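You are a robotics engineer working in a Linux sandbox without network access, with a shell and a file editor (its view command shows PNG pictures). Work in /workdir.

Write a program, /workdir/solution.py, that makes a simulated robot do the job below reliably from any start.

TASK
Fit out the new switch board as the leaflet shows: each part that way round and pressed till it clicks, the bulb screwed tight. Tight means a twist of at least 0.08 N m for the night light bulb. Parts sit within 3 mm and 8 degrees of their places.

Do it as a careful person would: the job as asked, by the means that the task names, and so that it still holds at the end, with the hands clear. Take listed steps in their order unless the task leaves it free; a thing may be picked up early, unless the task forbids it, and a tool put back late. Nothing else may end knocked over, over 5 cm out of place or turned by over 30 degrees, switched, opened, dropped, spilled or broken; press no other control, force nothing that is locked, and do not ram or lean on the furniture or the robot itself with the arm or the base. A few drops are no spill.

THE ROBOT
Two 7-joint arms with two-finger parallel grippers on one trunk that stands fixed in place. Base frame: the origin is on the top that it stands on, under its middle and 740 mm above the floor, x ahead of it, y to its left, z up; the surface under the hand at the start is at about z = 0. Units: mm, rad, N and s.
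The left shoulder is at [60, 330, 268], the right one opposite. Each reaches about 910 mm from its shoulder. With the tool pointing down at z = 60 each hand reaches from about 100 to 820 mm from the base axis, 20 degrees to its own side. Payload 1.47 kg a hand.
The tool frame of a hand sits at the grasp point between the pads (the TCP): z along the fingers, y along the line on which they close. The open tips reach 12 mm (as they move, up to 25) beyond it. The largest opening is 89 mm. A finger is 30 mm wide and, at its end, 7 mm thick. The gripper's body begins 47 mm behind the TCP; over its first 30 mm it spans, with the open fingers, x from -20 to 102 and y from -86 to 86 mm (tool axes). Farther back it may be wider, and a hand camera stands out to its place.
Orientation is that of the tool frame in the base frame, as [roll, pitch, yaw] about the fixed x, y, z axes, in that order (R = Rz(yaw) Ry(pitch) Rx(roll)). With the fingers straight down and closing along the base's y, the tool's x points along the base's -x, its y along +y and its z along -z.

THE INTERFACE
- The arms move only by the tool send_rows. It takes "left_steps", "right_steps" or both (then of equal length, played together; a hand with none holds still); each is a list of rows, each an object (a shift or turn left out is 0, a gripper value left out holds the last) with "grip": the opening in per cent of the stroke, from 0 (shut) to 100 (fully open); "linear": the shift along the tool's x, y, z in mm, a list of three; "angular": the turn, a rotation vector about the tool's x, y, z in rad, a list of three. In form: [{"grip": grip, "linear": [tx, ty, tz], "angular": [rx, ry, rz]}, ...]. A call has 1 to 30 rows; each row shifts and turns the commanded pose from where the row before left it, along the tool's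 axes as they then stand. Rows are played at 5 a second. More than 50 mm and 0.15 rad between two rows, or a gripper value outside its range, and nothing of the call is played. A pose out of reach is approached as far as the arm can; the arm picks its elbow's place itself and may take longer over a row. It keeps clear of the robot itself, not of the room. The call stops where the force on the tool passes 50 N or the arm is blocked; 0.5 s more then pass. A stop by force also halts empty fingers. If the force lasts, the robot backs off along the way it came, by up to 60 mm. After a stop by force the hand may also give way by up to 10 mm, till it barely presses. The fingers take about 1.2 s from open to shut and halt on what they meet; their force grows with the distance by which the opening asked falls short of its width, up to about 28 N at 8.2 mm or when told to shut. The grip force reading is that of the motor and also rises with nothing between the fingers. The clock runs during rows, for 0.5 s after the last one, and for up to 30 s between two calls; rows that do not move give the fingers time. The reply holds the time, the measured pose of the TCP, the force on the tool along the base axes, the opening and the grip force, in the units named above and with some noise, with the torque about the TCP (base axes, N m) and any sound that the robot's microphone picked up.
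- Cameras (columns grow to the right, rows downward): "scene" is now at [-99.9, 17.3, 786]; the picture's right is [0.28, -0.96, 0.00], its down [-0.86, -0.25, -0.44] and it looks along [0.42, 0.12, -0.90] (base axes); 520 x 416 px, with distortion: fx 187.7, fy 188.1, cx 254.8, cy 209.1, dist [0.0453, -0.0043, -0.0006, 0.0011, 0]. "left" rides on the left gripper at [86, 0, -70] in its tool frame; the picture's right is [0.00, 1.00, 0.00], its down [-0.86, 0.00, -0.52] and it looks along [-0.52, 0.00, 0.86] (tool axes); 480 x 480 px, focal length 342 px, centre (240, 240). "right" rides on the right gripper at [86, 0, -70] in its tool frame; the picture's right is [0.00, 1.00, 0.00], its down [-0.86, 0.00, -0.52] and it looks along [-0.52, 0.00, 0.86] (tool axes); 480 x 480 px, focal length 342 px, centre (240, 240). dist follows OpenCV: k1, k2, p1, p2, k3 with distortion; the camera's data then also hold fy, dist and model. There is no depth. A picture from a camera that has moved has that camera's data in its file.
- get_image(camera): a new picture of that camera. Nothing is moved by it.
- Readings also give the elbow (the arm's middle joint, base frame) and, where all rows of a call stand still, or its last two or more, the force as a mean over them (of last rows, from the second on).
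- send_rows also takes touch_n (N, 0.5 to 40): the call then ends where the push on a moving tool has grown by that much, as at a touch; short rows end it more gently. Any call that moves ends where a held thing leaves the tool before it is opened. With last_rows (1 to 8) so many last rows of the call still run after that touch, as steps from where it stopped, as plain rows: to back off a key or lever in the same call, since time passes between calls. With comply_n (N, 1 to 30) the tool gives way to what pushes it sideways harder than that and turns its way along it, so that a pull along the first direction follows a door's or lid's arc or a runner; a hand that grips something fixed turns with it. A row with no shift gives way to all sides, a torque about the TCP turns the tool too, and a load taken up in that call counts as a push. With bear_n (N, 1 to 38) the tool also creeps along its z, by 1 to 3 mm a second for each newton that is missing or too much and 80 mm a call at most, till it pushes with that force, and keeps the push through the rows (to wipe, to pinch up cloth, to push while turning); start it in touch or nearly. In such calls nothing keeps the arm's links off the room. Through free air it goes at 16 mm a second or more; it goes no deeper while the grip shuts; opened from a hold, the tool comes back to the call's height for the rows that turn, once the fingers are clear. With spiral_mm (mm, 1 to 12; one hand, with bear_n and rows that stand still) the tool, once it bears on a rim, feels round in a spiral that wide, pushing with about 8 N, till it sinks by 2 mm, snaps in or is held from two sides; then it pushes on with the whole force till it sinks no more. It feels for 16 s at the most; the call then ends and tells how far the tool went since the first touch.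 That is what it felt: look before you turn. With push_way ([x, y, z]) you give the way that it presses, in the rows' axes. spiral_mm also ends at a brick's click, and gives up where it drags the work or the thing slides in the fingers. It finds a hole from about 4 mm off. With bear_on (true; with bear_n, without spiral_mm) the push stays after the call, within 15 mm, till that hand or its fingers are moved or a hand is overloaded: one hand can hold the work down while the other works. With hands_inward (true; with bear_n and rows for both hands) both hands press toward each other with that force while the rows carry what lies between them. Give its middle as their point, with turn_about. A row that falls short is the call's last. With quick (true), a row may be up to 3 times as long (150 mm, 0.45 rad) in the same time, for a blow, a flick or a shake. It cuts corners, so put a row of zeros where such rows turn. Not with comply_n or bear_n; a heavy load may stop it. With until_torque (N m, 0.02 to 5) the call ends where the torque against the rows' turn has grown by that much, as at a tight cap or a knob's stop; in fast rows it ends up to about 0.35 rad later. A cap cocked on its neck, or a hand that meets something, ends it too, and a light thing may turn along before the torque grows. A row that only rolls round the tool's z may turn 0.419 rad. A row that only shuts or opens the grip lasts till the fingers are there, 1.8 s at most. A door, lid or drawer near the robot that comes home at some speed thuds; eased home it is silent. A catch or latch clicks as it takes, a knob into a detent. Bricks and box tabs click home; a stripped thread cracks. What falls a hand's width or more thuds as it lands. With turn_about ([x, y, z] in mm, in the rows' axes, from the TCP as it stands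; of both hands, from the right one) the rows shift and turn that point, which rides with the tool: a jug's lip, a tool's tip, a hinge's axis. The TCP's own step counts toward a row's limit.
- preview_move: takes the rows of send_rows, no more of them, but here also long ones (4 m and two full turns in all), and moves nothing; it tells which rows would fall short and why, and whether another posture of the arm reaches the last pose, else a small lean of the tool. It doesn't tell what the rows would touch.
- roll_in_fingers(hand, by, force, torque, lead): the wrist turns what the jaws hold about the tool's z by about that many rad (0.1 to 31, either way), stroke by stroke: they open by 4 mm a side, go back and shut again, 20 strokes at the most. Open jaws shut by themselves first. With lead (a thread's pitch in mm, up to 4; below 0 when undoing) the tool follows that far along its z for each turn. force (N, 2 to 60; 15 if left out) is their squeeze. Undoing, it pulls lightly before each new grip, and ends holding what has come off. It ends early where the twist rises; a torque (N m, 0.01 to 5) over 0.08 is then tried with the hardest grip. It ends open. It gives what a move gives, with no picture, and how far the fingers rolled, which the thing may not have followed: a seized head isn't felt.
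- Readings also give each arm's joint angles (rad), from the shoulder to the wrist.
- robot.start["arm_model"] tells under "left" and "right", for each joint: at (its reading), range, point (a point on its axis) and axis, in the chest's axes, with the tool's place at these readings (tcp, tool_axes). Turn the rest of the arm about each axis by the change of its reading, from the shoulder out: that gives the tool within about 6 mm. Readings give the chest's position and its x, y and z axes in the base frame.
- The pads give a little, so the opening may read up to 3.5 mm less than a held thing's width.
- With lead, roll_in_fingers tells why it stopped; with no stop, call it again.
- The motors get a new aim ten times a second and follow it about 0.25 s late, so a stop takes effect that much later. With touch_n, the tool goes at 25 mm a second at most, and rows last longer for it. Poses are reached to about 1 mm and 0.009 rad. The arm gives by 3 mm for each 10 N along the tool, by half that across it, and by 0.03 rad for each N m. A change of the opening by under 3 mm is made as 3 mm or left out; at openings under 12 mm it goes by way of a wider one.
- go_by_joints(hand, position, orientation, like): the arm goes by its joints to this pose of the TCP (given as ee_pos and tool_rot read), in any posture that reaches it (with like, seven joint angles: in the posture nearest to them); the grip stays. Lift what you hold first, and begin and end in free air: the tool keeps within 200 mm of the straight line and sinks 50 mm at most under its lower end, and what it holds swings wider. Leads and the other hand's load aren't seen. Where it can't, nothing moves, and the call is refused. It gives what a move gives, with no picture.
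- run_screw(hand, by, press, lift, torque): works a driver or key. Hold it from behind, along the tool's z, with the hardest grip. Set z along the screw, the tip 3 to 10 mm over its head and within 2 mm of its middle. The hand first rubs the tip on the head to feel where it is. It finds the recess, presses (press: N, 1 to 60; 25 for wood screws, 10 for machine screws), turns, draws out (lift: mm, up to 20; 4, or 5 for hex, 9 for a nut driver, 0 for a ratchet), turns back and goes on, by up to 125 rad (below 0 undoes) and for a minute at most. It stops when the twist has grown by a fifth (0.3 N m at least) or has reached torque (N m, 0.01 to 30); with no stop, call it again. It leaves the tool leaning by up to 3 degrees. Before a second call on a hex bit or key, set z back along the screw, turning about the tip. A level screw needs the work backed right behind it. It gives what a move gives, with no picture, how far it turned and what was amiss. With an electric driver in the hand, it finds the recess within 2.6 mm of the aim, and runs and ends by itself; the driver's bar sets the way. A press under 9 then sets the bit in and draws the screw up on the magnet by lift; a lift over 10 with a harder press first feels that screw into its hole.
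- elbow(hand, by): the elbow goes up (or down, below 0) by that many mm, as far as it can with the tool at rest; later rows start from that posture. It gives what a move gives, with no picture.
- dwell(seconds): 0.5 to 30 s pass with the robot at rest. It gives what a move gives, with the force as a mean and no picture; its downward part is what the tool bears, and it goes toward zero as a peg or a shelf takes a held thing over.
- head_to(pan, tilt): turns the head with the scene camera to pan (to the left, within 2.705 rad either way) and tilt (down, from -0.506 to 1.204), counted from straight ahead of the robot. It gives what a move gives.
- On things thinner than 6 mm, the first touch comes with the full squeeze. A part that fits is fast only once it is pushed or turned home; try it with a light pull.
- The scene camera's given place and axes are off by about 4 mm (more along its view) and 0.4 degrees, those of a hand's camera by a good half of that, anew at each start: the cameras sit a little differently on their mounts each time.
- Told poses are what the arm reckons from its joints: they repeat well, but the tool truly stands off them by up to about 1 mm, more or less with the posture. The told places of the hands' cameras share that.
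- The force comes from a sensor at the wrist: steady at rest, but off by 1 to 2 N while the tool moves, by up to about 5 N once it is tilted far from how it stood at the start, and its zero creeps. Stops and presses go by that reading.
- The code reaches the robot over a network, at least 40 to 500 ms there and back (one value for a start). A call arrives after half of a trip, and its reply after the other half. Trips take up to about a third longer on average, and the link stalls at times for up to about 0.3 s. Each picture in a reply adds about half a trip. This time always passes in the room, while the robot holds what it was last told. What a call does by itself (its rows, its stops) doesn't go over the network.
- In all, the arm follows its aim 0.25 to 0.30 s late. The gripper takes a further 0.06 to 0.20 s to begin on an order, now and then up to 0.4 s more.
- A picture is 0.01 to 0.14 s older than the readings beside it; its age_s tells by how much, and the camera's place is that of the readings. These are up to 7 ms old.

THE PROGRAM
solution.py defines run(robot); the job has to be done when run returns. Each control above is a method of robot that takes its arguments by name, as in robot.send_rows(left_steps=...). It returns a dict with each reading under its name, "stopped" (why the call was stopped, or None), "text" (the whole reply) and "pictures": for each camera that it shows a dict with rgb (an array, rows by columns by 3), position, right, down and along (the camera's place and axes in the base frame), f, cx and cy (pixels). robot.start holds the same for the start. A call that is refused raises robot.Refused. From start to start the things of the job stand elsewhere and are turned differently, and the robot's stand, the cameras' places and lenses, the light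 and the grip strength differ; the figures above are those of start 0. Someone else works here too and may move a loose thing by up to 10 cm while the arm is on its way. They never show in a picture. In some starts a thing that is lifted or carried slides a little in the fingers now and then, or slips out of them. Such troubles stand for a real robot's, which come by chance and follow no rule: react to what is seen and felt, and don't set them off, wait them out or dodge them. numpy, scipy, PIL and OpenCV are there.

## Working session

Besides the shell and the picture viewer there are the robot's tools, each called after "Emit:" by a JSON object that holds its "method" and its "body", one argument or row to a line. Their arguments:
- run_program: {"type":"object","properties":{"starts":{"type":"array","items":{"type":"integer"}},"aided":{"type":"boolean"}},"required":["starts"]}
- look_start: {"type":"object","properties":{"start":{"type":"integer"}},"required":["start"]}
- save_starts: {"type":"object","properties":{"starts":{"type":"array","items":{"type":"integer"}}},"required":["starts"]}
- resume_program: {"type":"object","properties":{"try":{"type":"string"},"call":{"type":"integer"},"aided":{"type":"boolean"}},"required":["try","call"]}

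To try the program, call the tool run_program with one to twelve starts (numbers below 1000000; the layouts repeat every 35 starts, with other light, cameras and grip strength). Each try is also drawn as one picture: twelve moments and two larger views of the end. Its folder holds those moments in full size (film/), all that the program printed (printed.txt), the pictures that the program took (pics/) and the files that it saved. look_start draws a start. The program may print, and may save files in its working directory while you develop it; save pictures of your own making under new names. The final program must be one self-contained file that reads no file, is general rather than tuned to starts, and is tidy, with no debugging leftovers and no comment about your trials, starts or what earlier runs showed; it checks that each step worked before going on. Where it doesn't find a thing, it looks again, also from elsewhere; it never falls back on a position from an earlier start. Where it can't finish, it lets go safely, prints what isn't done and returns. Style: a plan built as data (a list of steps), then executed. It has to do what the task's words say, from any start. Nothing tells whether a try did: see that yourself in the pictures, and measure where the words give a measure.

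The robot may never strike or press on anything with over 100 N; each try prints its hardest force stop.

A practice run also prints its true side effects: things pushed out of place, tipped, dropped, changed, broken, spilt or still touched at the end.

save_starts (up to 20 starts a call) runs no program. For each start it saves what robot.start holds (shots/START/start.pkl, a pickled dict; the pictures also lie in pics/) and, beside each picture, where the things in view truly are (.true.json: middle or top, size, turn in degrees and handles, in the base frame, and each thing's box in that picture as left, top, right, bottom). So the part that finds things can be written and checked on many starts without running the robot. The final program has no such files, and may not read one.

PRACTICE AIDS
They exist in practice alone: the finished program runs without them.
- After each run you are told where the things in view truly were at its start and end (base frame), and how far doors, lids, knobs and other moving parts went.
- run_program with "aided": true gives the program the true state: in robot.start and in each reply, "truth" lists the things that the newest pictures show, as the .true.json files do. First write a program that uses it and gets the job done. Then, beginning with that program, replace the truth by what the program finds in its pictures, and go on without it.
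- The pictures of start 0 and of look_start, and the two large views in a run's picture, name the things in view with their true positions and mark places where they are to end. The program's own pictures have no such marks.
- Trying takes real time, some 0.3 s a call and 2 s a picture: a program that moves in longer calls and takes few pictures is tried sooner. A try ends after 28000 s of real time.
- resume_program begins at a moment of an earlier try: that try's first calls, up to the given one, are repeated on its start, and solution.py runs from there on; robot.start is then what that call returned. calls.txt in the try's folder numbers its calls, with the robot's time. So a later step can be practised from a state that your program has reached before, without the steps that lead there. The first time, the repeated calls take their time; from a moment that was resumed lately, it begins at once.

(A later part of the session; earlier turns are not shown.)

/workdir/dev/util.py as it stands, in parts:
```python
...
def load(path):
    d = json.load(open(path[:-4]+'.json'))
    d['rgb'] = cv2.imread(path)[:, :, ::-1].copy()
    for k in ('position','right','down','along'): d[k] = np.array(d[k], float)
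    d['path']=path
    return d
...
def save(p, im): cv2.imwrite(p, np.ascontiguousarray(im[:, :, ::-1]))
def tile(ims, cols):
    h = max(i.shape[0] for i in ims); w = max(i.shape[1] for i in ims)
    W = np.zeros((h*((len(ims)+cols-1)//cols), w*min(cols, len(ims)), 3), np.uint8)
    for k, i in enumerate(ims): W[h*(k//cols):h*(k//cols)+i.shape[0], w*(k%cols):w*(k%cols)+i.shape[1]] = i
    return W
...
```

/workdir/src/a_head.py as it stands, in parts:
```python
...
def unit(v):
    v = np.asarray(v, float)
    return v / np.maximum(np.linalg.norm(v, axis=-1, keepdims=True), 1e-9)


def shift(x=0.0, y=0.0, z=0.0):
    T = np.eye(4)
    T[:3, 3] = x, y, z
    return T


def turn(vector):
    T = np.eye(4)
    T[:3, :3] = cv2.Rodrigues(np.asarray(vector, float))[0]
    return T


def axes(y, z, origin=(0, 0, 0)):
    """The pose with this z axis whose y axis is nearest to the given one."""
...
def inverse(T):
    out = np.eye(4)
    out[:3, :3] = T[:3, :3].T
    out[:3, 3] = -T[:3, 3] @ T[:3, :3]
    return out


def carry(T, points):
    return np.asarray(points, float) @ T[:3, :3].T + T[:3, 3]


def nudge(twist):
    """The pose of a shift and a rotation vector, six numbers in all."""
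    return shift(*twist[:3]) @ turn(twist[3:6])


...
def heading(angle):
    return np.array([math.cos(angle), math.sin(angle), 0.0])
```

View /workdir/v/a.png

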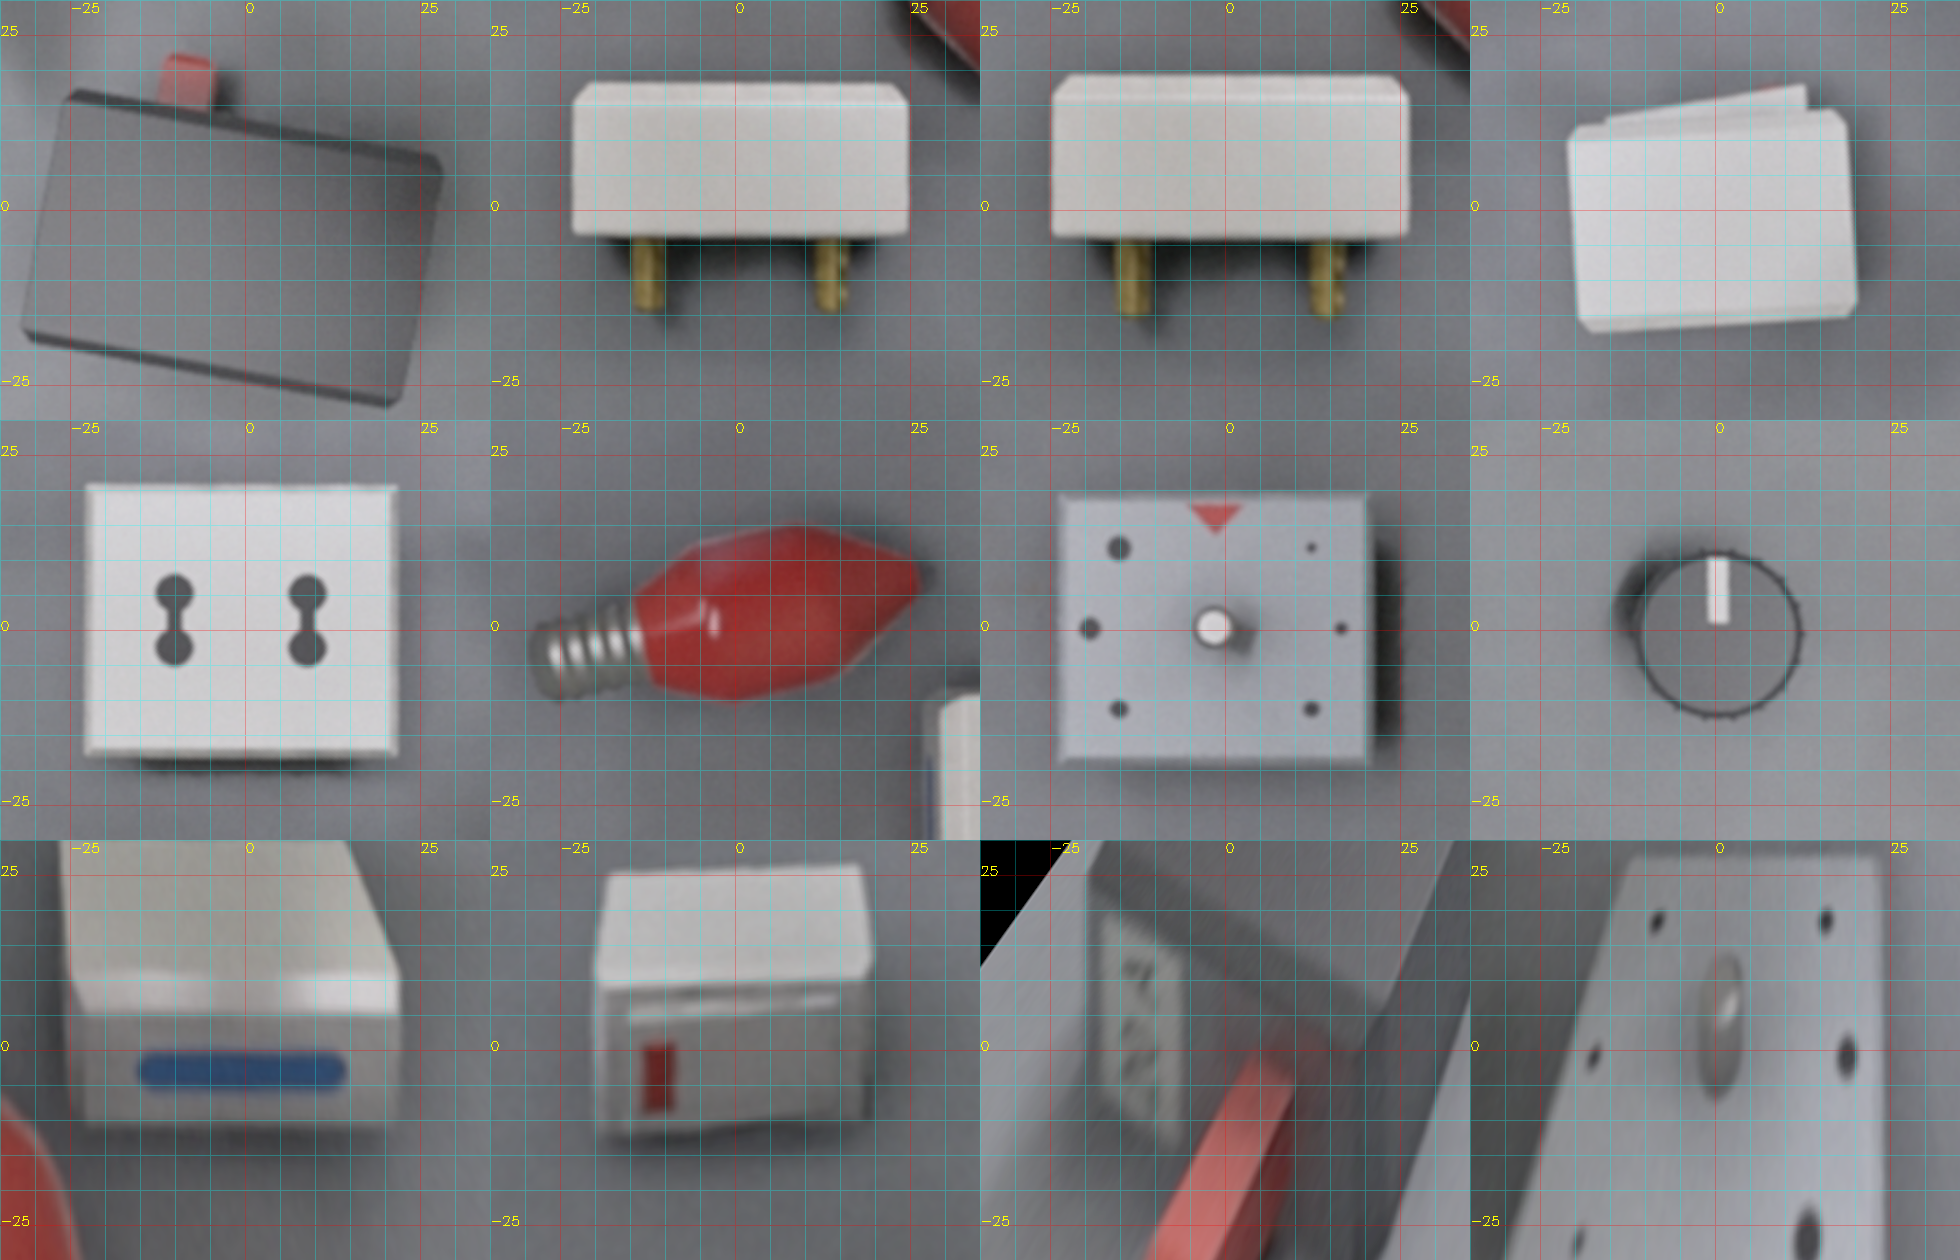

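```bash
cd /workdir; cat > src/b_shapes.py <<'EOF'
# ---------------------------------------------------------------------------- shapes

COLOURS = ("any", "white", "white side", "grey", "grey side", "black", "black side",
           "red", "brown", "brass", "blue", "beige", "spot")


def oblong(width, length, z, x=0.0, y=0.0):
    return np.array([[x + i * width / 2, y + j * length / 2, z]
                     for i, j in ((-1, -1), (1, -1), (1, 1), (-1, 1))])


def ring(radius, z, x=0.0, y=0.0, corners=20):
    return np.array([[x, y, z] + radius * heading(2 * np.pi * k / corners) for k in range(corners)])


def slab(width, length, low, high, x=0.0, y=0.0, foot=0.0, top=0.0):
    """Corners of a box whose lower and upper rims may be chamfered."""
    levels = ((foot, low), (0, low + foot), (0, high - top), (top, high))
    return np.vstack([oblong(width - 2 * cut, length - 2 * cut, z, x, y) for cut, z in levels])


def lathe(profile, x=0.0, y=0.0, corners=20):
    return np.vstack([ring(radius, z, x, y, corners) for radius, z in profile])


def along(a, b, pitch):
    """Points spread over a line, its direction, and the length that each point stands for."""
    length = np.linalg.norm(b - a)
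    count = max(1, round(length / pitch))
    return a + (b - a) * ((np.arange(count) + 0.5) / count)[:, None], unit(b - a), length / count


class Shape:
    """Convex solids with flat marks on them, sampled along their edges and over their faces."""

    def __init__(self, solids, marks=(), pitch=3.0):
        self.solids = [np.unique(points, axis=0) for _, points in solids]
        hulls = [ConvexHull(points) for points in self.solids]
        planes = [np.unique(hull.equations.round(4), axis=0) for hull in hulls]
        self.planes = np.vstack(planes)
        self.first_planes = np.cumsum([0] + [len(p) for p in planes[:-1]])
        self.corners = np.vstack(self.solids)
        self.middle = (self.corners.min(0) + self.corners.max(0)) / 2
        self.radius = np.linalg.norm(self.corners - self.middle, axis=1).max()
        marks = [(colour, p, unit(np.cross(p[1] - p[0], p[2] - p[1]))) for colour, p in marks]
        self._sample_edges(hulls, marks, pitch)
        self._sample_faces([colour for colour, _ in solids], hulls, marks, 2.2 * pitch)

    def _sample_edges(self, hulls, marks, pitch):
        lines = [(a, b, normal, normal) for _, polygon, normal in marks
                 for a, b in zip(polygon, np.roll(polygon, -1, 0))]
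        for hull in hulls:
            normals = hull.equations[:, :3]
            for (i, k), j in np.ndenumerate(hull.neighbors):
                if i < j and normals[i] @ normals[j] < 0.9999:
                    lines.append((*hull.points[np.delete(hull.simplices[i], k)], normals[i], normals[j]))
        samples = []
        for a, b, one, other in lines:
            points, way, length = along(a, b, pitch)
            samples += [(point, way, length, one, other) for point in points]
        self.edge, self.way, self.length, self.one, self.other = map(np.array, zip(*samples))
        bend = np.sum(self.one * self.other, 1)
        self.drawn = bend > 0.99995
        self.rounded = (bend > 0.78) & ~self.drawn

    def _sample_faces(self, colours, hulls, marks, pitch):
        samples = []
        for colour, hull in zip(colours, hulls):
            a, b, c = hull.points[hull.simplices].transpose(1, 0, 2)
            areas = np.cumsum(np.linalg.norm(np.cross(b - a, c - a), axis=1)) / 2
            k = np.arange(max(12, int(areas[-1] / pitch ** 2))) + 0.5
            face = np.searchsorted(areas, k / len(k) * areas[-1])
            u, v = np.sqrt(k * 0.7549 % 1)[:, None], (k * 0.5698 % 1)[:, None]
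            points = a[face] * (1 - u) + u * (b[face] * (1 - v) + c[face] * v)
            bare = np.ones(len(k), bool)
            for _, polygon, normal in marks:
                inward = np.cross(normal, unit(np.roll(polygon, -1, 0) - polygon))
                inside = (np.einsum("nki,ki->nk", points[:, None] - polygon, inward) > -1).all(1)
                bare &= ~(inside & (abs((points - polygon[0]) @ normal) < 0.5))
            samples += [(p, n, areas[-1] / len(k), COLOURS.index(colour))
                        for p, n in zip(points[bare], hull.equations[face[bare], :3])]
        for colour, polygon, normal in marks:
            area = np.cross(polygon, np.roll(polygon, -1, 0)).sum(0) @ normal / 2
            points = (polygon[::max(1, len(polygon) // 4)] + 2 * polygon.mean(0)) / 3
            samples += [(p, normal, area / len(points), COLOURS.index(colour)) for p in points]
        self.face, self.normal, self.area, self.colour = map(np.array, zip(*samples))

    def hides(self, points, eye, grow):
        """Which points cannot be seen from the eye for the solids, grown by so much."""
        normals, offsets = self.planes[:, :3], self.planes[:, 3] - grow
        at_point, at_eye = points @ normals.T + offsets, normals @ eye + offsets
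        slope = at_point - at_eye
        crossing = at_point / np.where(slope == 0, 1e-9, slope)
        enter = np.maximum.reduceat(np.where(slope >= 0, crossing, 0), self.first_planes, 1)
        leave = np.minimum.reduceat(np.where(slope < 0, crossing, 1), self.first_planes, 1)
        return (np.maximum(enter, 0) < np.minimum(leave, 1)).any(1)

    def edges_seen(self, eye):
        """Indices of the edge samples that show from the eye, and how much each of them counts."""
        sight = eye - self.edge
        one, other = np.sum(sight * self.one, 1) > 0, np.sum(sight * self.other, 1) > 0
        outline = one != other
        seen = np.flatnonzero(outline | (one & ~self.rounded))
        seen = seen[~self.hides(self.edge[seen], eye, -0.3)]
        return seen, self.length[seen] * np.where(outline | self.drawn, 1.0, 0.4)[seen]

    def faces_seen(self, eye):
        """Indices of the face samples that show from the eye, and their apparent areas."""
        facing = np.sum(unit(eye - self.face) * self.normal, 1)
        seen = np.flatnonzero(facing > 0.1)
        seen = seen[~self.hides(self.face[seen], eye, -0.3)]
        return seen, self.area[seen] * facing[seen]


UPRIGHT = np.eye(4)
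ON_SIDE = turn(-Y * np.pi / 2)
ON_OTHER_SIDE = turn(Y * np.pi / 2)
ON_END = turn(X * np.pi / 2)
ON_OTHER_END = turn(-X * np.pi / 2)
UPSIDE_DOWN = turn(Y * np.pi)


@dataclass(eq=False)
class Kind:
    """A sort of thing. Its axes are those of the board once it is fitted."""
    name: str
    shape: Shape
    rests: tuple = (UPRIGHT,)       # the ways in which it usually lies
    odd_rests: tuple = ()           # other ways in which it can lie
    repeats: int = 1                # it looks the same so many times in a turn about z; 0: round
    body: tuple = ()                # where it may be gripped: width, length, lowest and highest z
    is_round: bool = False
    entry: float = 10.0             # how deep it goes into its seat
    press_at: tuple = ()            # the points on it that are pressed


def socket_marks():
    return [("spot", ring(2.8, 30, x, y, 8)) for x in (-9.5, 9.5) for y in (-4, 4)]


def dial_marks():
    dots = zip((40, 0, -40, -140, 180, 140), (0.8, 1.0, 1.2, 1.4, 1.6, 1.8))
    pointer = np.array([[-3.8, 17.6, 30], [0, 13.5, 30], [3.8, 17.6, 30]])
    return [("red", pointer)] + [("spot", ring(radius, 30, *18 * heading(np.radians(angle))[:2], 6))
                                 for angle, radius in dots]


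def on_rocker(points):
    return points + np.outer(32.5 + 0.1 * points[:, 1], Z)


def on_leaflet(points):
    return carry(shift(0, -96, 0) @ turn(X * np.radians(62)), points)


BOARD_TOP = 20.0
POCKET_FLOOR = 10.0
BACK_ROW, FRONT_ROW = 37.5, -42.5
MODULE_WIDTHS = {-85: 24, -43: 24, 12: 46, 78: 46}

BOARD = Kind("board", Shape(
    [("beige", slab(250, 165, 0, BOARD_TOP)),
     ("black", lathe([(19, 20), (19, 22)], 78, BACK_ROW)),
     ("black", lathe([(14, 22), (14, 38)], 78, BACK_ROW))]
    + [("white", slab(24, 54, BOARD_TOP, 34, x, BACK_ROW)) for x in (-33, 14)]
    + [("beige", slab(22, 24, 0, 3, x)) for x in (-136, 136)],
    [("spot", oblong(34.8, 56.8, BOARD_TOP, -88, BACK_ROW)), ("any", ring(6.3, 38, 78, BACK_ROW, 12))]
    + [("spot", oblong(width + 0.8, 40.8, BOARD_TOP, x, FRONT_ROW)) for x, width in MODULE_WIDTHS.items()]
    + [("spot", oblong(6.4, 6.4, 34, x, BACK_ROW + y)) for x in (-33, 14) for y in (-14, 14)],
    pitch=6.0))
LEAFLET = Kind("leaflet", Shape(
    [("any", np.vstack([on_leaflet(oblong(420, 300, 0, 0, 150)), [[-210, 96, 0], [210, 96, 0]]]))],
    pitch=15.0))
BLOCK = Kind("parts block", Shape([("brown", slab(170, 80, 0, 24))], pitch=6.0), repeats=2)
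BREAKER = Kind("circuit breaker", Shape(
    [("black", slab(34, 56, 0, 36, foot=2, top=2)), ("red", slab(12, 8, 36, 46.5, 0, -12))],
    [("white", oblong(28, 18, 36, 0, 14))]),
    rests=(ON_SIDE,), odd_rests=(UPRIGHT, ON_OTHER_SIDE, ON_END, ON_OTHER_END, turn(X * 2.86)),
    body=(34, 56, 0, 36), press_at=((0, 8, 36),))
FUSE = Kind("fuse carrier", Shape(
    [("white", slab(20, 48, 0, 22, top=2.5))]
    + [("brass", lathe([(1.7, -12), (2.6, -10.5), (2.6, 0)], 0, y, 12)) for y in (-14, 14)],
    [("blue", oblong(6, 29, 22))]),
    rests=(ON_SIDE, UPRIGHT), odd_rests=(ON_END, UPSIDE_DOWN, turn(-Y * 2.16)), repeats=2,
    body=(20, 48, 0, 22), entry=12.0, press_at=((0, 0, 22),))
SWITCH = Kind("switch module", Shape(
    [("white", slab(24, 40, 0, 30, foot=2, top=2)),
     ("white", np.vstack([oblong(17, 30, 30), on_rocker(oblong(17, 30, 0))]))],
    [("red", on_rocker(oblong(10, 4.5, 0, 0, 10.5)))]),
    rests=(ON_SIDE,), odd_rests=(UPRIGHT, ON_OTHER_SIDE, ON_END, ON_OTHER_END, UPSIDE_DOWN),
    body=(24, 40, 0, 30))
SOCKET = Kind("socket module", Shape([("white", slab(46, 40, 0, 30, foot=2, top=2))], socket_marks()),
              odd_rests=(ON_SIDE, ON_END, UPSIDE_DOWN), repeats=2,
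              body=(46, 40, 0, 30), press_at=((0, 0, 30),))
FAN = Kind("fan speed module", Shape(
    [("grey", slab(46, 40, 0, 30, foot=2, top=2)), ("any", lathe([(3, 30), (3, 40), (2.2, 41)], corners=12))],
    dial_marks()),
    odd_rests=(ON_SIDE, ON_OTHER_SIDE, ON_END, ON_OTHER_END), body=(46, 40, 0, 30))
FRAME = Kind("face frame", Shape(
    [("brown", slab(226, 56, 0, 15))],
    [("any", oblong(width + 1.2, 41.2, 15, x)) for x, width in MODULE_WIDTHS.items()], pitch=5.0),
    odd_rests=(ON_END, ON_OTHER_END), body=(226, 56, 0, 15), entry=20.0)
KNOB = Kind("fan speed knob", Shape(
    [("black", lathe([(12.7, 0), (12, 16), (11, 17)]))], [("white", oblong(3, 9.5, 17, 0, 6.2))]),
    odd_rests=(ON_SIDE, UPSIDE_DOWN), body=(25, 25, 0, 17), is_round=True, press_at=((0, 0, 17),))
BULB = Kind("night light bulb", Shape(
    [("red", lathe([(6.5, 15), (11, 26), (12, 36), (9, 46), (2, 56)], corners=16)),
     ("any", lathe([(4, 0), (5.7, 2), (5.7, 15)], corners=12))]),
    rests=(turn(-Y * 1.605), UPRIGHT), repeats=0, body=(24, 24, 26, 44), is_round=True, entry=12.0)
PARTS = (BREAKER, FUSE, SWITCH, SOCKET, FAN, FRAME, KNOB, BULB)


@dataclass(eq=False)
class Thing:
    kind: Kind
    pose: np.ndarray
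    zoom: float = 0.0               # pixels to the mm of the best look at it
    match: float = 0.0              # how well it matched then, up to 1
    fitted: bool = False

    @property
    def middle(self):
        return carry(self.pose, self.kind.shape.middle)

    def hides(self, points, eye, grow=1.0):
        back = inverse(self.pose)
        return self.kind.shape.hides(carry(back, points), carry(back, eye), grow)


def lying(kind, rest, place, yaw, floor=0.0):
    """The pose of a thing that lies in the given way with its middle over a place."""
    T = turn(Z * yaw) @ rest
    middle = carry(T, kind.shape.middle)
    return shift(place[0] - middle[0], place[1] - middle[1], floor - carry(T, kind.shape.corners)[:, 2].min()) @ T


# ---------------------------------------------------------------------------- the gripper's shape

STROKE = 88.8
PAD_WIDTH, PAD_LENGTH, PAD_THICKNESS = 32.0, 40.0, 6.4


def tip_reach(opening):
    """How far the finger tips reach beyond the TCP; the fingers swing on 55 mm links."""
    return math.sqrt(55 ** 2 - (opening / 2 - 9) ** 2) - 29.8


def fingers(opening):
    """The fingers as the hand's own camera sees them."""
    tip, solids = tip_reach(opening), []
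    for side in (-1, 1):
        inner = side * opening / 2
        solids += [slab(PAD_WIDTH, PAD_THICKNESS, tip - PAD_LENGTH, tip, 0, inner + side * PAD_THICKNESS / 2),
                   slab(17, 7, tip - PAD_LENGTH, tip - 8, 0, inner + side * 9.5),
                   np.vstack([oblong(30, 16, tip - PAD_LENGTH, 0, inner + side * 10),
                              oblong(30, 38, tip - 72, 0, inner * 0.6 + side * 32)])]
    return Kind("fingers", Shape([("any", points) for points in solids], pitch=40.0))


def hand_balls(opening):
    """Balls (x, y, z, radius) that fill the hand, in the tool's frame; the pads come first."""
    tip, half, r = tip_reach(opening), opening / 2, PAD_THICKNESS / 2
    balls = []
    for side in (-1, 1):
        balls += [(x, side * (half + r), tip - back, r)
                  for x in np.linspace(r - PAD_WIDTH / 2, PAD_WIDTH / 2 - r, 7)
                  for back in np.linspace(r, PAD_LENGTH - r, 8) if abs(x) > 12 or back < 9]
    for side in (-1, 1):
        balls += [(x, side * (half + 9), tip - back, 4.3) for x in (-4.5, 4.5) for back in range(13, 41, 6)]
        balls += [(x, side * (half + 11), tip - 47, 7) for x in (-8, 0, 8)]
        balls += [(0, side * (half + out), tip - back, 11) for out, back in ((24, 60), (36, 72))]
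    balls += [(x, y, -60, 14) for x in (-10, 10) for y in range(-40, 41, 16)]
    balls += [(0, y, z, radius) for y in (-25, 0, 25) for z, radius in ((-82, 30), (-108, 34), (-135, 38))]
    balls += [(-48, y, z, 11) for y in (-7, 7) for z in (-92, -109)]
    balls += [(x, y, z, 9) for y in (-6, 6) for x, z in ((85, -81), (94, -75), (100, -85), (90, -90))]
    balls += [(70, 0, -100, 9), (52, 0, -112, 9), (0, 0, -170, 45), (0, 0, -215, 42), (0, 0, -255, 42)]
    return np.array(balls, float)


EOF
cat > src/c_vision.py <<'EOF'
# ---------------------------------------------------------------------------- pictures

def told_camera(picture):
    return axes(np.array(picture["down"]), picture["along"], picture["position"])


def blur(image, sigma):
    return cv2.GaussianBlur(image, (0, 0), sigma)


def ramp(value, no, yes):
    """-1 where the value says no, 1 where it says yes."""
    return np.clip(2 * (value - no) / (yes - no) - 1, -1, 1)


class View:
    """A picture with its camera, worked up into maps of edges and colours."""

    def __init__(self, picture, pose):
        self.rgb = np.ascontiguousarray(picture["rgb"], np.uint8)
        self.told = told_camera(picture)
        self.pose = pose
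        self.focal = np.array([picture["f"], picture.get("fy", picture["f"])])
        self.centre = np.array([picture["cx"], picture["cy"]]) - 0.5
        self.bulge = picture["dist"][:2] if picture.get("dist") is not None else None
        self.size = np.array(self.rgb.shape[1::-1])
        self.free = np.zeros(self.rgb.shape[:2], bool)      # where the robot is not in the way
        self.free[3:-9, 3:-3] = True
        self.screens = []                                   # things close to the lens
        self.light = blur((self.rgb.astype(np.float32) / 255) ** 2.2, 0.6)
        self.log = np.log(blur(self.rgb.astype(np.float32), 0.8) + 14)
        dx, dy = (cv2.Sobel(self.log, cv2.CV_32F, *order, scale=1 / 8) for order in ((1, 0), (0, 1)))
        xx, yy, xy = ((a * b) @ np.full(3, 1 / 3, np.float32) for a, b in ((dx, dx), (dy, dy), (dx, dy)))
        self.contrast = np.sqrt(xx + yy)
        self.faint = max(0.022, 3 * float(np.median(self.contrast[::3, ::3])))
        self._grain = {0: np.dstack([xx - yy, 2 * xy]) / (xx + yy + self.faint ** 2)[..., None]}
        self.colours = None

    @property
    def eye(self):
        return self.pose[:3, 3]

    def zoom(self, point):
        return self.focal[0] / max(np.linalg.norm(point - self.eye), 1.0)

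    def project(self, local):
        """Pixels of points given in the camera's frame."""
        flat = local[..., :2] / np.maximum(local[..., 2:], 1.0)
        if self.bulge is not None:
            r2 = np.minimum(np.sum(flat ** 2, -1, keepdims=True), 4.0)
            flat = flat * (1 + self.bulge[0] * r2 + self.bulge[1] * r2 ** 2)
        return flat * self.focal + self.centre

    def pixels(self, points):
        return self.project((points - self.eye) @ self.pose[:3, :3])

    def index(self, pixels):
        """Flat indices of pixels; those outside the picture fall on its rim, which is never free."""
        u = np.clip(pixels[..., 0] + 0.5, 0, self.size[0] - 1).astype(np.intp)
        v = np.clip(pixels[..., 1] + 0.5, 0, self.size[1] - 1).astype(np.intp)
        return v * self.size[0] + u

    def ground(self, pixels, z):
        """The points at height z that these pixels show."""
        flat = bent = (pixels - self.centre) / self.focal
        for _ in range(0 if self.bulge is None else 4):
            r2 = np.sum(flat ** 2, -1, keepdims=True)
            flat = bent / (1 + self.bulge[0] * r2 + self.bulge[1] * r2 ** 2)
        rays = flat @ self.pose[:3, :2].T + self.pose[:3, 2]
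        return self.eye + rays * (z - self.eye[2]) / np.minimum(rays[..., 2:], -1e-3)

    def ground_map(self, z):
        return self.ground(np.dstack(np.meshgrid(*map(np.arange, self.size))), z)

    def unhidden(self, points, others=()):
        clear = np.ones(len(points), bool)
        for thing in (*self.screens, *others):
            sight, offset = unit(points - self.eye), thing.middle - self.eye
            near = offset @ offset - (sight @ offset) ** 2 < (thing.kind.shape.radius + 3) ** 2
            if near.any():
                clear[near] &= ~thing.hides(points[near], self.eye, 0.0 if thing in self.screens else 1.0)
        return clear

    def shows(self, points, others=()):
        return self.free.ravel()[self.index(self.pixels(points))] & self.unhidden(points, others)

    def cover(self, things, margin=0):
        """The pixels that these things take up."""
        mask = np.zeros(self.free.shape, np.uint8)
        for thing in things:
            for solid in thing.kind.shape.solids:
                local = carry(inverse(self.pose) @ thing.pose, solid)
                ahead = local[:, 2] > 10
                if ahead.any():
                    a, b = local[ahead, None], local[None, ~ahead]
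                    cuts = a + (b - a) * (a[..., 2:] - 10) / (a[..., 2:] - b[..., 2:])
                    pixels = self.project(np.vstack([local[ahead], cuts.reshape(-1, 3)]))
                    cv2.fillConvexPoly(mask, cv2.convexHull(pixels.round().astype(np.int32)), 1)
        return cv2.dilate(mask, cv2.getStructuringElement(cv2.MORPH_ELLIPSE, (2 * margin + 1,) * 2)) > 0

    def block_out(self, balls):
        """Mark the pixels that these balls take up as not free."""
        grid = np.dstack(np.meshgrid(*(np.arange(1.5, n, 4) for n in self.size)))
        rays = unit(self.ground(grid, self.eye[2] - 1) - self.eye).astype(np.float32)
        offsets = balls[:, :3] - self.eye
        limit = np.sqrt(np.maximum(np.sum(offsets ** 2, 1) - balls[:, 3] ** 2, 1))
        hit = (rays @ offsets.T.astype(np.float32) > limit).any(-1).astype(np.uint8)
        self.free &= cv2.resize(hit, tuple(map(int, self.size))) == 0

    def grain(self, sigma):
        """The edges as vectors at twice their angle, smeared over so many pixels."""
        level = round(2 * math.log2(max(sigma, 0.7) / 0.7))
        if level not in self._grain:
            sigma = 0.7 * 2 ** (level / 2)
            self._grain[level] = blur(self._grain[0], sigma) * math.hypot(1, sigma / 2.2)
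        return self._grain[level].reshape(-1, 2)

    def sort_colours(self, bench, bench_colour):
        """Rate every pixel for each colour, as against the bare bench nearby."""
        red, green, blue = cv2.split(self.log - bench_colour.astype(np.float32))
        self.redness, self.yellowness = a, b = red - green, green - blue
        shade = (red + green + blue) / 3
        bare = (bench & (abs(shade) < 0.3) & (abs(a) < 0.05) & (abs(b) < 0.06))[::8, ::8].astype(np.float32)
        nearby = blur(shade[::8, ::8] * bare, 5) / (blur(bare, 5) + 0.02)
        self.shade = shade = shade - cv2.resize(nearby, tuple(map(int, self.size)))
        plain = np.minimum(ramp(abs(a), 0.16, 0.08), ramp(abs(b - 0.04), 0.24, 0.14))
        every = np.minimum.reduce
        maps = {
            "any": np.zeros_like(shade),
            "white": every([plain, ramp(shade, 0.1, 0.35)]),
            "white side": every([plain, ramp(shade, -0.8, -0.4),
                                 0.6 * np.maximum(ramp(b, 0, 0.07), ramp(shade, 0, 0.3))]),
            "grey": every([plain, ramp(shade, 0.0, 0.18), ramp(b, 0.1, 0.03)]),
            "grey side": every([plain, ramp(shade, -1.0, -0.6), 0.3 * ramp(abs(shade), 0, 0.15)]),
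            "black": every([plain, ramp(shade, 0.25, -0.4)]),
            "black side": every([plain, ramp(shade, -0.15, -0.55)]),
            "red": every([ramp(a, 0.05, 0.3), ramp(a - 2 * b, -0.15, 0.15)]),
            "brown": every([ramp(a, 0.1, 0.25), ramp(b, 0.03, 0.14), ramp(a, 0.9, 0.6)]),
            "brass": ramp(b, 0.05, 0.25),
            "blue": ramp(a - b * -1, 0.0, -0.3),
            "beige": every([ramp(b, 0.1, 0.2), ramp(a - b, 0.05, -0.05), ramp(shade, -0.7, -0.3)]),
            "spot": ramp(shade - cv2.dilate(shade, np.ones((15, 15), np.uint8)), 0.0, -0.3),
        }
        maps["spot"] = np.maximum(maps["spot"], ramp(shade, 0.2, -0.3))
        self.colours = (np.array([maps[name] for name in COLOURS]) * self.free).reshape(len(COLOURS), -1)

    def find_edges(self, pixels, across, reach):
        """Offset and contrast of the likeliest edge on a short line through each pixel."""
        offsets = np.arange(-reach - 1, reach + 1.01, 0.5)
        line = (pixels[:, None] + across[:, None] * offsets[:, None]).astype(np.float32)
        aside = (across[:, None, ::-1] * [1.2, -1.2]).astype(np.float32)
        light = sum(cv2.remap(self.light, line + k * aside, None, cv2.INTER_CUBIC,
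                              borderMode=cv2.BORDER_REPLICATE) for k in (-1, 0, 1)) / 3
        slope = np.linalg.norm(light[:, 2:] - light[:, :-2], axis=-1)
        contrast = slope / (2.2 * np.linalg.norm(light[:, 1:-1], axis=-1) + 0.04)
        peak = (slope[:, 1:-1] >= slope[:, 2:]) & (slope[:, 1:-1] >= slope[:, :-2])
        merit = peak * np.sqrt(contrast[:, 1:-1]) * np.exp(-(offsets[2:-2] / reach) ** 2)
        row, k = np.arange(len(pixels)), merit.argmax(1) + 1
        before, at, after = slope[row, k - 1], slope[row, k], slope[row, k + 1]
        fine = np.clip(0.25 * (before - after) / (before - 2 * at + after - 1e-9), -0.5, 0.5)
        return offsets[k + 1] + fine, contrast[row, k] * peak[row, k - 1]


# ---------------------------------------------------------------------------- fitting shapes

TELLING = np.array([3.0 if name in ("red", "blue", "brass") else 1.0 for name in COLOURS])
SIDE_OF = np.array([COLOURS.index(name + " side") if name + " side" in COLOURS else k
                    for k, name in enumerate(COLOURS)])


def edge_samples(view, shape, pose, others):
    """Points of the shape's edges that show, their normals in the picture, and their weights."""
    seen, weight = shape.edges_seen(carry(inverse(pose), view.eye))
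    points = carry(pose, shape.edge[seen])
    step = view.pixels(points + shape.way[seen] @ pose[:3, :3].T) - view.pixels(points)
    weight = weight * np.minimum(np.linalg.norm(step, axis=1) / view.zoom(carry(pose, shape.middle)), 1)
    keep = view.unhidden(points, others)
    return points[keep], unit(step[keep, ::-1] * [1, -1]), weight[keep]


def face_samples(view, shape, pose, others):
    """Points of the shape's faces that show, their colours, and their weights."""
    seen, area = shape.faces_seen(carry(inverse(pose), view.eye))
    points, colour = carry(pose, shape.face[seen]), shape.colour[seen]
    weight = area / 8 * np.where(colour == shape.colour[0], 1, TELLING[colour]) * (colour > 0)
    colour = np.where(shape.normal[seen] @ pose[2, :3] < 0.6, SIDE_OF[colour], colour)
    keep = view.unhidden(points, others)
    return points[keep], colour[keep], weight[keep]


def scan(views, shape, poses, shifts, step, others=()):
    """Try every pose at every shift; gives (score, pose) for the best shift of each, best first."""
    found = []
    shifts = shifts[:, None].astype(np.float32)
    for pose in poses:
        score = np.zeros(len(shifts))
        for view in views:
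            points, across, weight = (a[::2] for a in edge_samples(view, shape, pose, others))
            index = view.index(view.pixels(points + shifts))
            wanted = np.column_stack([across[:, 0] ** 2 - across[:, 1] ** 2, 2 * across[:, 0] * across[:, 1]])
            grain = view.grain(0.6 * step * view.zoom(carry(pose, shape.middle)))[index]
            agree = grain[..., 0] * wanted[:, 0] + grain[..., 1] * wanted[:, 1]
            score += ((agree - 0.3) * view.free.ravel()[index]) @ weight * 2
            points, colour, weight = face_samples(view, shape, pose, others)
            score += view.colours[colour, view.index(view.pixels(points + shifts))] @ weight
        best = score.argmax()
        found.append((score[best], shift(*shifts[best, 0]) @ pose))
    return sorted(found, key=lambda entry: -entry[0])


def disc(radius, step, a=X, b=Y):
    """Shifts on a grid within a circle in the plane of a and b."""
    ticks = np.arange(-int(radius / step), int(radius / step) + 1) * step
    return np.array([u * a + v * b for u in ticks for v in ticks if math.hypot(u, v) <= radius + step / 2])


def adjust(views, shape, place, spread, reaches, others=()):
    """Fit unknowns, zero at first and about as large as spread, to the edges in the views.

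    place(x, view) gives the poses of the shape and of the camera for the unknowns x.
    """
    spread = np.asarray(spread, float)
    x = np.zeros(len(spread))
    for reach in reaches:
        normal, right = np.eye(len(x)), -x
        for view in views:
            pose, view.pose = place(x * spread, view)
            points, across, weight = edge_samples(view, shape, pose, others)
            if len(points) < 4:
                continue
            pixels, own = view.pixels(points), carry(inverse(pose), points)
            offset, contrast = view.find_edges(pixels, across, reach)
            weight = weight / weight.max() * view.free.ravel()[view.index(pixels)]
            weight *= contrast ** 2 / (contrast ** 2 + (2 * view.faint) ** 2)
            weight *= 1 / (1 + (offset / (0.3 * reach)) ** 2) / (0.4 * reach) ** 2
            slopes = np.zeros((len(points), len(x)))
            for k in np.flatnonzero(spread):
                moved, camera = place((x + 0.01 * np.eye(len(x))[k]) * spread, view)
                slopes[:, k] = np.sum((view.project(carry(inverse(camera) @ moved, own)) - pixels) * across, 1) / 0.01
            normal += slopes.T @ (slopes * weight[:, None])
            right = right + slopes.T @ (offset * weight)
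        x = x + np.linalg.solve(normal, right)
    for view in views:
        view.pose = place(x * spread, view)[1]
    return x * spread


FLAT = (5, 5, 0, 0, 0, 0.2)                 # a thing that lies on a known surface
TUMBLED = (5, 5, 5, 0.2, 0.2, 0.2)
COARSE_TO_FINE = (5, 5, 3.5, 3.5, 2.5, 2, 1.5, 1.5)


def refine(views, shape, pose, spread, others=(), reaches=COARSE_TO_FINE, frame=UPRIGHT):
    """The pose that fits the edges, moved about the shape's middle along the axes of frame."""
    pivot = frame.copy()
    pivot[:3, 3] = carry(pose, shape.middle)
    rest = inverse(pivot) @ pose
    x = adjust(views, shape, lambda x, view: (pivot @ nudge(x) @ rest, view.pose), spread, reaches, others)
    return pivot @ nudge(x) @ rest


@dataclass
class Rating:
    score: float        # the weight of evidence
    edges: float        # the share of the edges that are there
    colours: float      # how well the colours agree, -1 to 1
    shown: float        # the share of the shape that is in sight

    @property
    def match(self):
        return 0.65 * self.edges + 0.35 * self.colours


def rate(view, shape, pose, others=()):
    """How well the picture bears out that the shape is at this pose."""
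    whole = shape.faces_seen(carry(inverse(pose), view.eye))[0]
    points, colour, area = face_samples(view, shape, pose, others)
    index = view.index(view.pixels(points))
    free = view.free.ravel()[index]
    colours, area = view.colours[colour, index] @ area, area @ free
    points, across, length = edge_samples(view, shape, pose, others)
    if len(points) < 4:
        return Rating(0.0, 0.0, 0.0, 0.0)
    pixels = view.pixels(points)
    length = length * view.free.ravel()[view.index(pixels)]
    offset, contrast = view.find_edges(pixels, across, 2.0)
    edges = (contrast ** 2 / (contrast ** 2 + view.faint ** 2) * np.exp(-(offset / 1.5) ** 2)) @ length
    return Rating(1.5 * (edges - 0.4 * length.sum()) + colours, edges / (length.sum() + 1), colours / (area + 1),
                  free.sum() / max(len(whole), 1))


EOF
cat > dev/lib.py <<'EOF'
import glob as _g, pickle, json, time, os, sys
for _f in sorted(_g.glob('/workdir/src/*.py')):
    exec(compile(open(_f).read(), _f, 'exec'))
sys.path.insert(0,'/workdir/dev')
from util import load, save, tile, plane, rect
np.set_printoptions(precision=2, suppress=True, linewidth=170)
def overlay(view, things, sc=2, crop=None, size=None, gamma=1.0, label=None, dots=True):
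    im=cv2.resize(view.rgb,None,fx=sc,fy=sc,interpolation=cv2.INTER_CUBIC)
    if gamma!=1: im=(255*(im/255.)**gamma).astype(np.uint8)
    for t in things:
        P,a,w=edge_samples(view,t.kind.shape,t.pose,[o for o in things if o is not t])
        if dots:
          for u in (view.pixels(P)+.5)*sc-.5:
            if abs(u).max()<1e4: cv2.circle(im,tuple((u*16).astype(int)),12,(0,255,0),-1,cv2.LINE_AA,4)
        if crop is None:
            u=(view.pixels(t.middle)*sc)
            if abs(u).max()<1e4: cv2.putText(im,t.kind.name[:6]+t.kind.name[-2:]+' %.2f'%t.match,tuple(u.astype(int)+[10,-15]),0,.45,(255,255,0),1)
    if crop is not None:
        c=(view.pixels(crop)+.5)*sc
        im=cv2.getRectSubPix(im,(size,size),tuple(map(float,np.round(c)+.5)))
    if label:
        for k,l in enumerate(str(label).split('\n')): cv2.putText(im,l,(3,14+15*k),0,.45,(255,255,0),1)
    return im
def mkview(d, corr=np.zeros(6)):
    v=View(d,told_camera(d)@nudge(corr))
    if 'dist' not in d:
        tool=v.told@inverse(axes(np.array([-.857,0,-.516]),[-.516,0,.857],(86,0,-70)))
        v.screens=[Thing(fingers(88.8),tool)]
    G=v.ground_map(0); bench=v.free&(np.hypot(G[...,0]-330,G[...,1])<520)&~v.cover(v.screens,3)
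    v.sort_colours(bench,np.median(v.log[bench] if bench.sum()>1000 else v.log.reshape(-1,3),0))
    return v
def yaw_of(T): return math.degrees(math.atan2(T[1,0],T[0,0]))
STARTS=[s for s in range(35) if s!=23]
def start(s): return pickle.load(open(f'/workdir/shots/{s}/start.pkl','rb'))
def truth(s): return json.load(open(f'/workdir/shots/{s}/pics/000_scene.true.json'))['things']
EOF
cd dev; cat > t5.py <<'EOF'
from lib import *
C=np.array([-1.15,2.3,-2.3,-.0037,-.0031,-.0046])
L=lambda n:mkview(load(f'../runs/005_start0/pics/{n:03d}_left.png'),C)
t=time.time(); vs=[L(n) for n in (7,9,12,14,17,113)]; print('view',(time.time()-t)/6)
B=shift(371.8,193.9,0)@turn(Z*np.radians(-135))
x=adjust(vs,BOARD.shape,lambda x,v:(B@nudge(x[:6]),v.told@nudge(x[6:])),[3,3,.5,.002,.002,.02,3,3,3,.005,.005,.005],COARSE_TO_FINE)
print(x*np.tile([1,1,1,1e3,1e3,1e3],2)); C=x[6:]
ims=[]
for kind,c,ns in ((BREAKER,(405,500),(22,24,27,29,51)),(FUSE,(603,409),(37,39,42,44,85)),(SWITCH,(433,589),(51,54,56,59,24)),(SOCKET,(316,396),(66,68,70,73,7)),(BULB,(574,459),(80,82,85,87,37)),(FAN,(205,65),(109,111,113,116,17)),(KNOB,(274,20),(122,125,127,130,109))):
    vs=[L(n) for n in ns]; t=time.time()
    f=scan(vs[:1],kind.shape,[lying(kind,kind.rests[0],c,a) for a in np.arange(0,6.28,.175)],disc(12,3),3); t1=time.time()
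    cand=[refine(vs[:1],kind.shape,p,FLAT) for s,p in f[:4]]; t2=time.time()
    p=max(cand,key=lambda p:rate(vs[0],kind.shape,p).score)
    p=refine(vs,kind.shape,p,(3,3,1,.01,.01,.1))
    print(kind.name,round(t1-t,3),round(t2-t1,3),carry(p,kind.shape.middle),len(kind.shape.edge),len(kind.shape.planes))
    for v in vs:
        r=rate(v,kind.shape,p); q=refine([v],kind.shape,p,FLAT,reaches=(2,1.5,1.5))
        print('    ',np.round([r.score,r.edges,r.colours,r.shown],2),carry(q,kind.shape.middle)-carry(p,kind.shape.middle),round(np.degrees(gap(p,q)[1]),2))
        th=Thing(kind,p); ims.append(overlay(v,[th],3.8/v.zoom(th.middle)*(1.7 if kind is KNOB else 1),th.middle,280,.7))
save('../v/a.png',tile([ims[5*(k%7)+k//7] for k in range(35)],7))
EOF
python3 t5.py
```

```text
view 0.09175721804300944
[ 0.   -0.09  0.38 -1.53 -1.05  4.3  -1.33  2.93 -2.68 -1.55 -2.48 -7.34]
circuit breaker 0.048 0.036 [405.37 500.82  16.12] 354 20
     [200.71   0.75   0.23   1.  ] [-0.04  0.02  0.  ] 0.02
     [374.38   0.6    0.92   1.  ] [ 0.06 -0.08  0.  ] 0.12
     [270.51   0.4    0.87   1.  ] [-0.37 -0.25  0.  ] 1.28
     [329.35   0.48   0.97   1.  ] [0.34 0.38 0.  ] 0.28
     [87.54  0.53  0.05  0.88] [ 0.06 -0.13  0.  ] 0.24
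fuse carrier 0.042 0.026 [602.38 410.23   9.1 ] 374 62
     [311.22   0.86   0.91   1.  ] [ 0.03 -0.04  0.  ] 0.04
     [316.29   0.78   0.8    1.  ] [ 0.08 -0.1   0.  ] 0.01
     [242.36   0.61   0.87   1.  ] [-0.24 -0.11  0.  ] 0.06
     [316.68   0.8    0.73   1.  ] [-0.02 -0.02  0.  ] 0.06
     [281.08   0.79   0.92   1.  ] [-0.01  0.14  0.  ] 0.07
switch module 0.039 0.033 [432.3  589.54  11.27] 282 20
     [230.2    0.63   0.99   1.  ] [ 0.52 -0.06  0.  ] 0.06
     [297.56   0.82   0.8    1.  ] [0.06 0.04 0.  ] 0.16
     [266.69   0.72   0.85   1.  ] [-0.05  0.12  0.  ] 0.16
     [267.31   0.8    0.67   1.  ] [ 0.04 -0.05  0.  ] 0.05
     [225.2    0.67   0.73   0.95] [-0.49 -0.19  0.  ] 0.29
socket module 0.052 0.038 [314.7  396.61  14.6 ] 292 14
     [320.07   0.67   0.91   1.  ] [ 0.17 -0.13  0.  ] 0.05
     [251.31   0.79   0.18   1.  ] [0.11 0.02 0.  ] 0.0
     [156.07   0.72  -0.07   1.  ] [-0.1   0.03  0.  ] 0.14
     [257.73   0.81   0.21   1.  ] [0.05 0.06 0.  ] 0.06
     [142.28   0.49   0.36   0.95] [-1.15  0.04  0.  ] 0.15
night light bulb 0.037 0.028 [573.49 460.25  12.29] 416 92
     [143.96   0.66   0.99   1.  ] [0.08 0.18 0.  ] 0.21
     [122.23   0.6    0.98   1.  ] [ 0.05 -0.24  0.  ] 0.39
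     [130.34   0.6    0.99   1.  ] [-0.19 -0.04  0.  ] 0.47
     [111.9    0.58   0.98   1.  ] [0.   0.07 0.  ] 0.34
     [141.52   0.64   0.99   1.  ] [-0.16 -0.08  0.  ] 0.41
fan speed module 0.053 0.032 [204.11  65.86  19.3 ] 387 40
     [235.95   0.52   0.91   1.  ] [ 0.04 -0.14  0.  ] 0.06
     [315.36   0.69   0.7    1.  ] [-0.07  0.14  0.  ] 0.02
     [282.58   0.7    0.48   1.  ] [-0.03  0.22  0.  ] 0.06
     [290.73   0.75   0.45   1.  ] [-0.01 -0.21  0.  ] 0.04
     [338.73   0.77   0.43   1.  ] [0.51 0.13 0.  ] 0.33
fan speed knob 0.03 0.02 [273.69  21.25   7.95] 188 42
     [95.13  0.72  0.57  1.  ] [0.06 0.05 0.  ] 0.72
     [129.11   0.71   0.9    1.  ] [-0.1   0.18  0.  ] 0.08
     [151.22   0.75   0.97   1.  ] [ 0.04 -0.06  0.  ] 0.52
     [123.59   0.7    0.89   1.  ] [ 0.16 -0.07  0.  ] 0.68
     [145.72   0.74   0.96   1.  ] [-0.2   0.05  0.  ] 0.26
```

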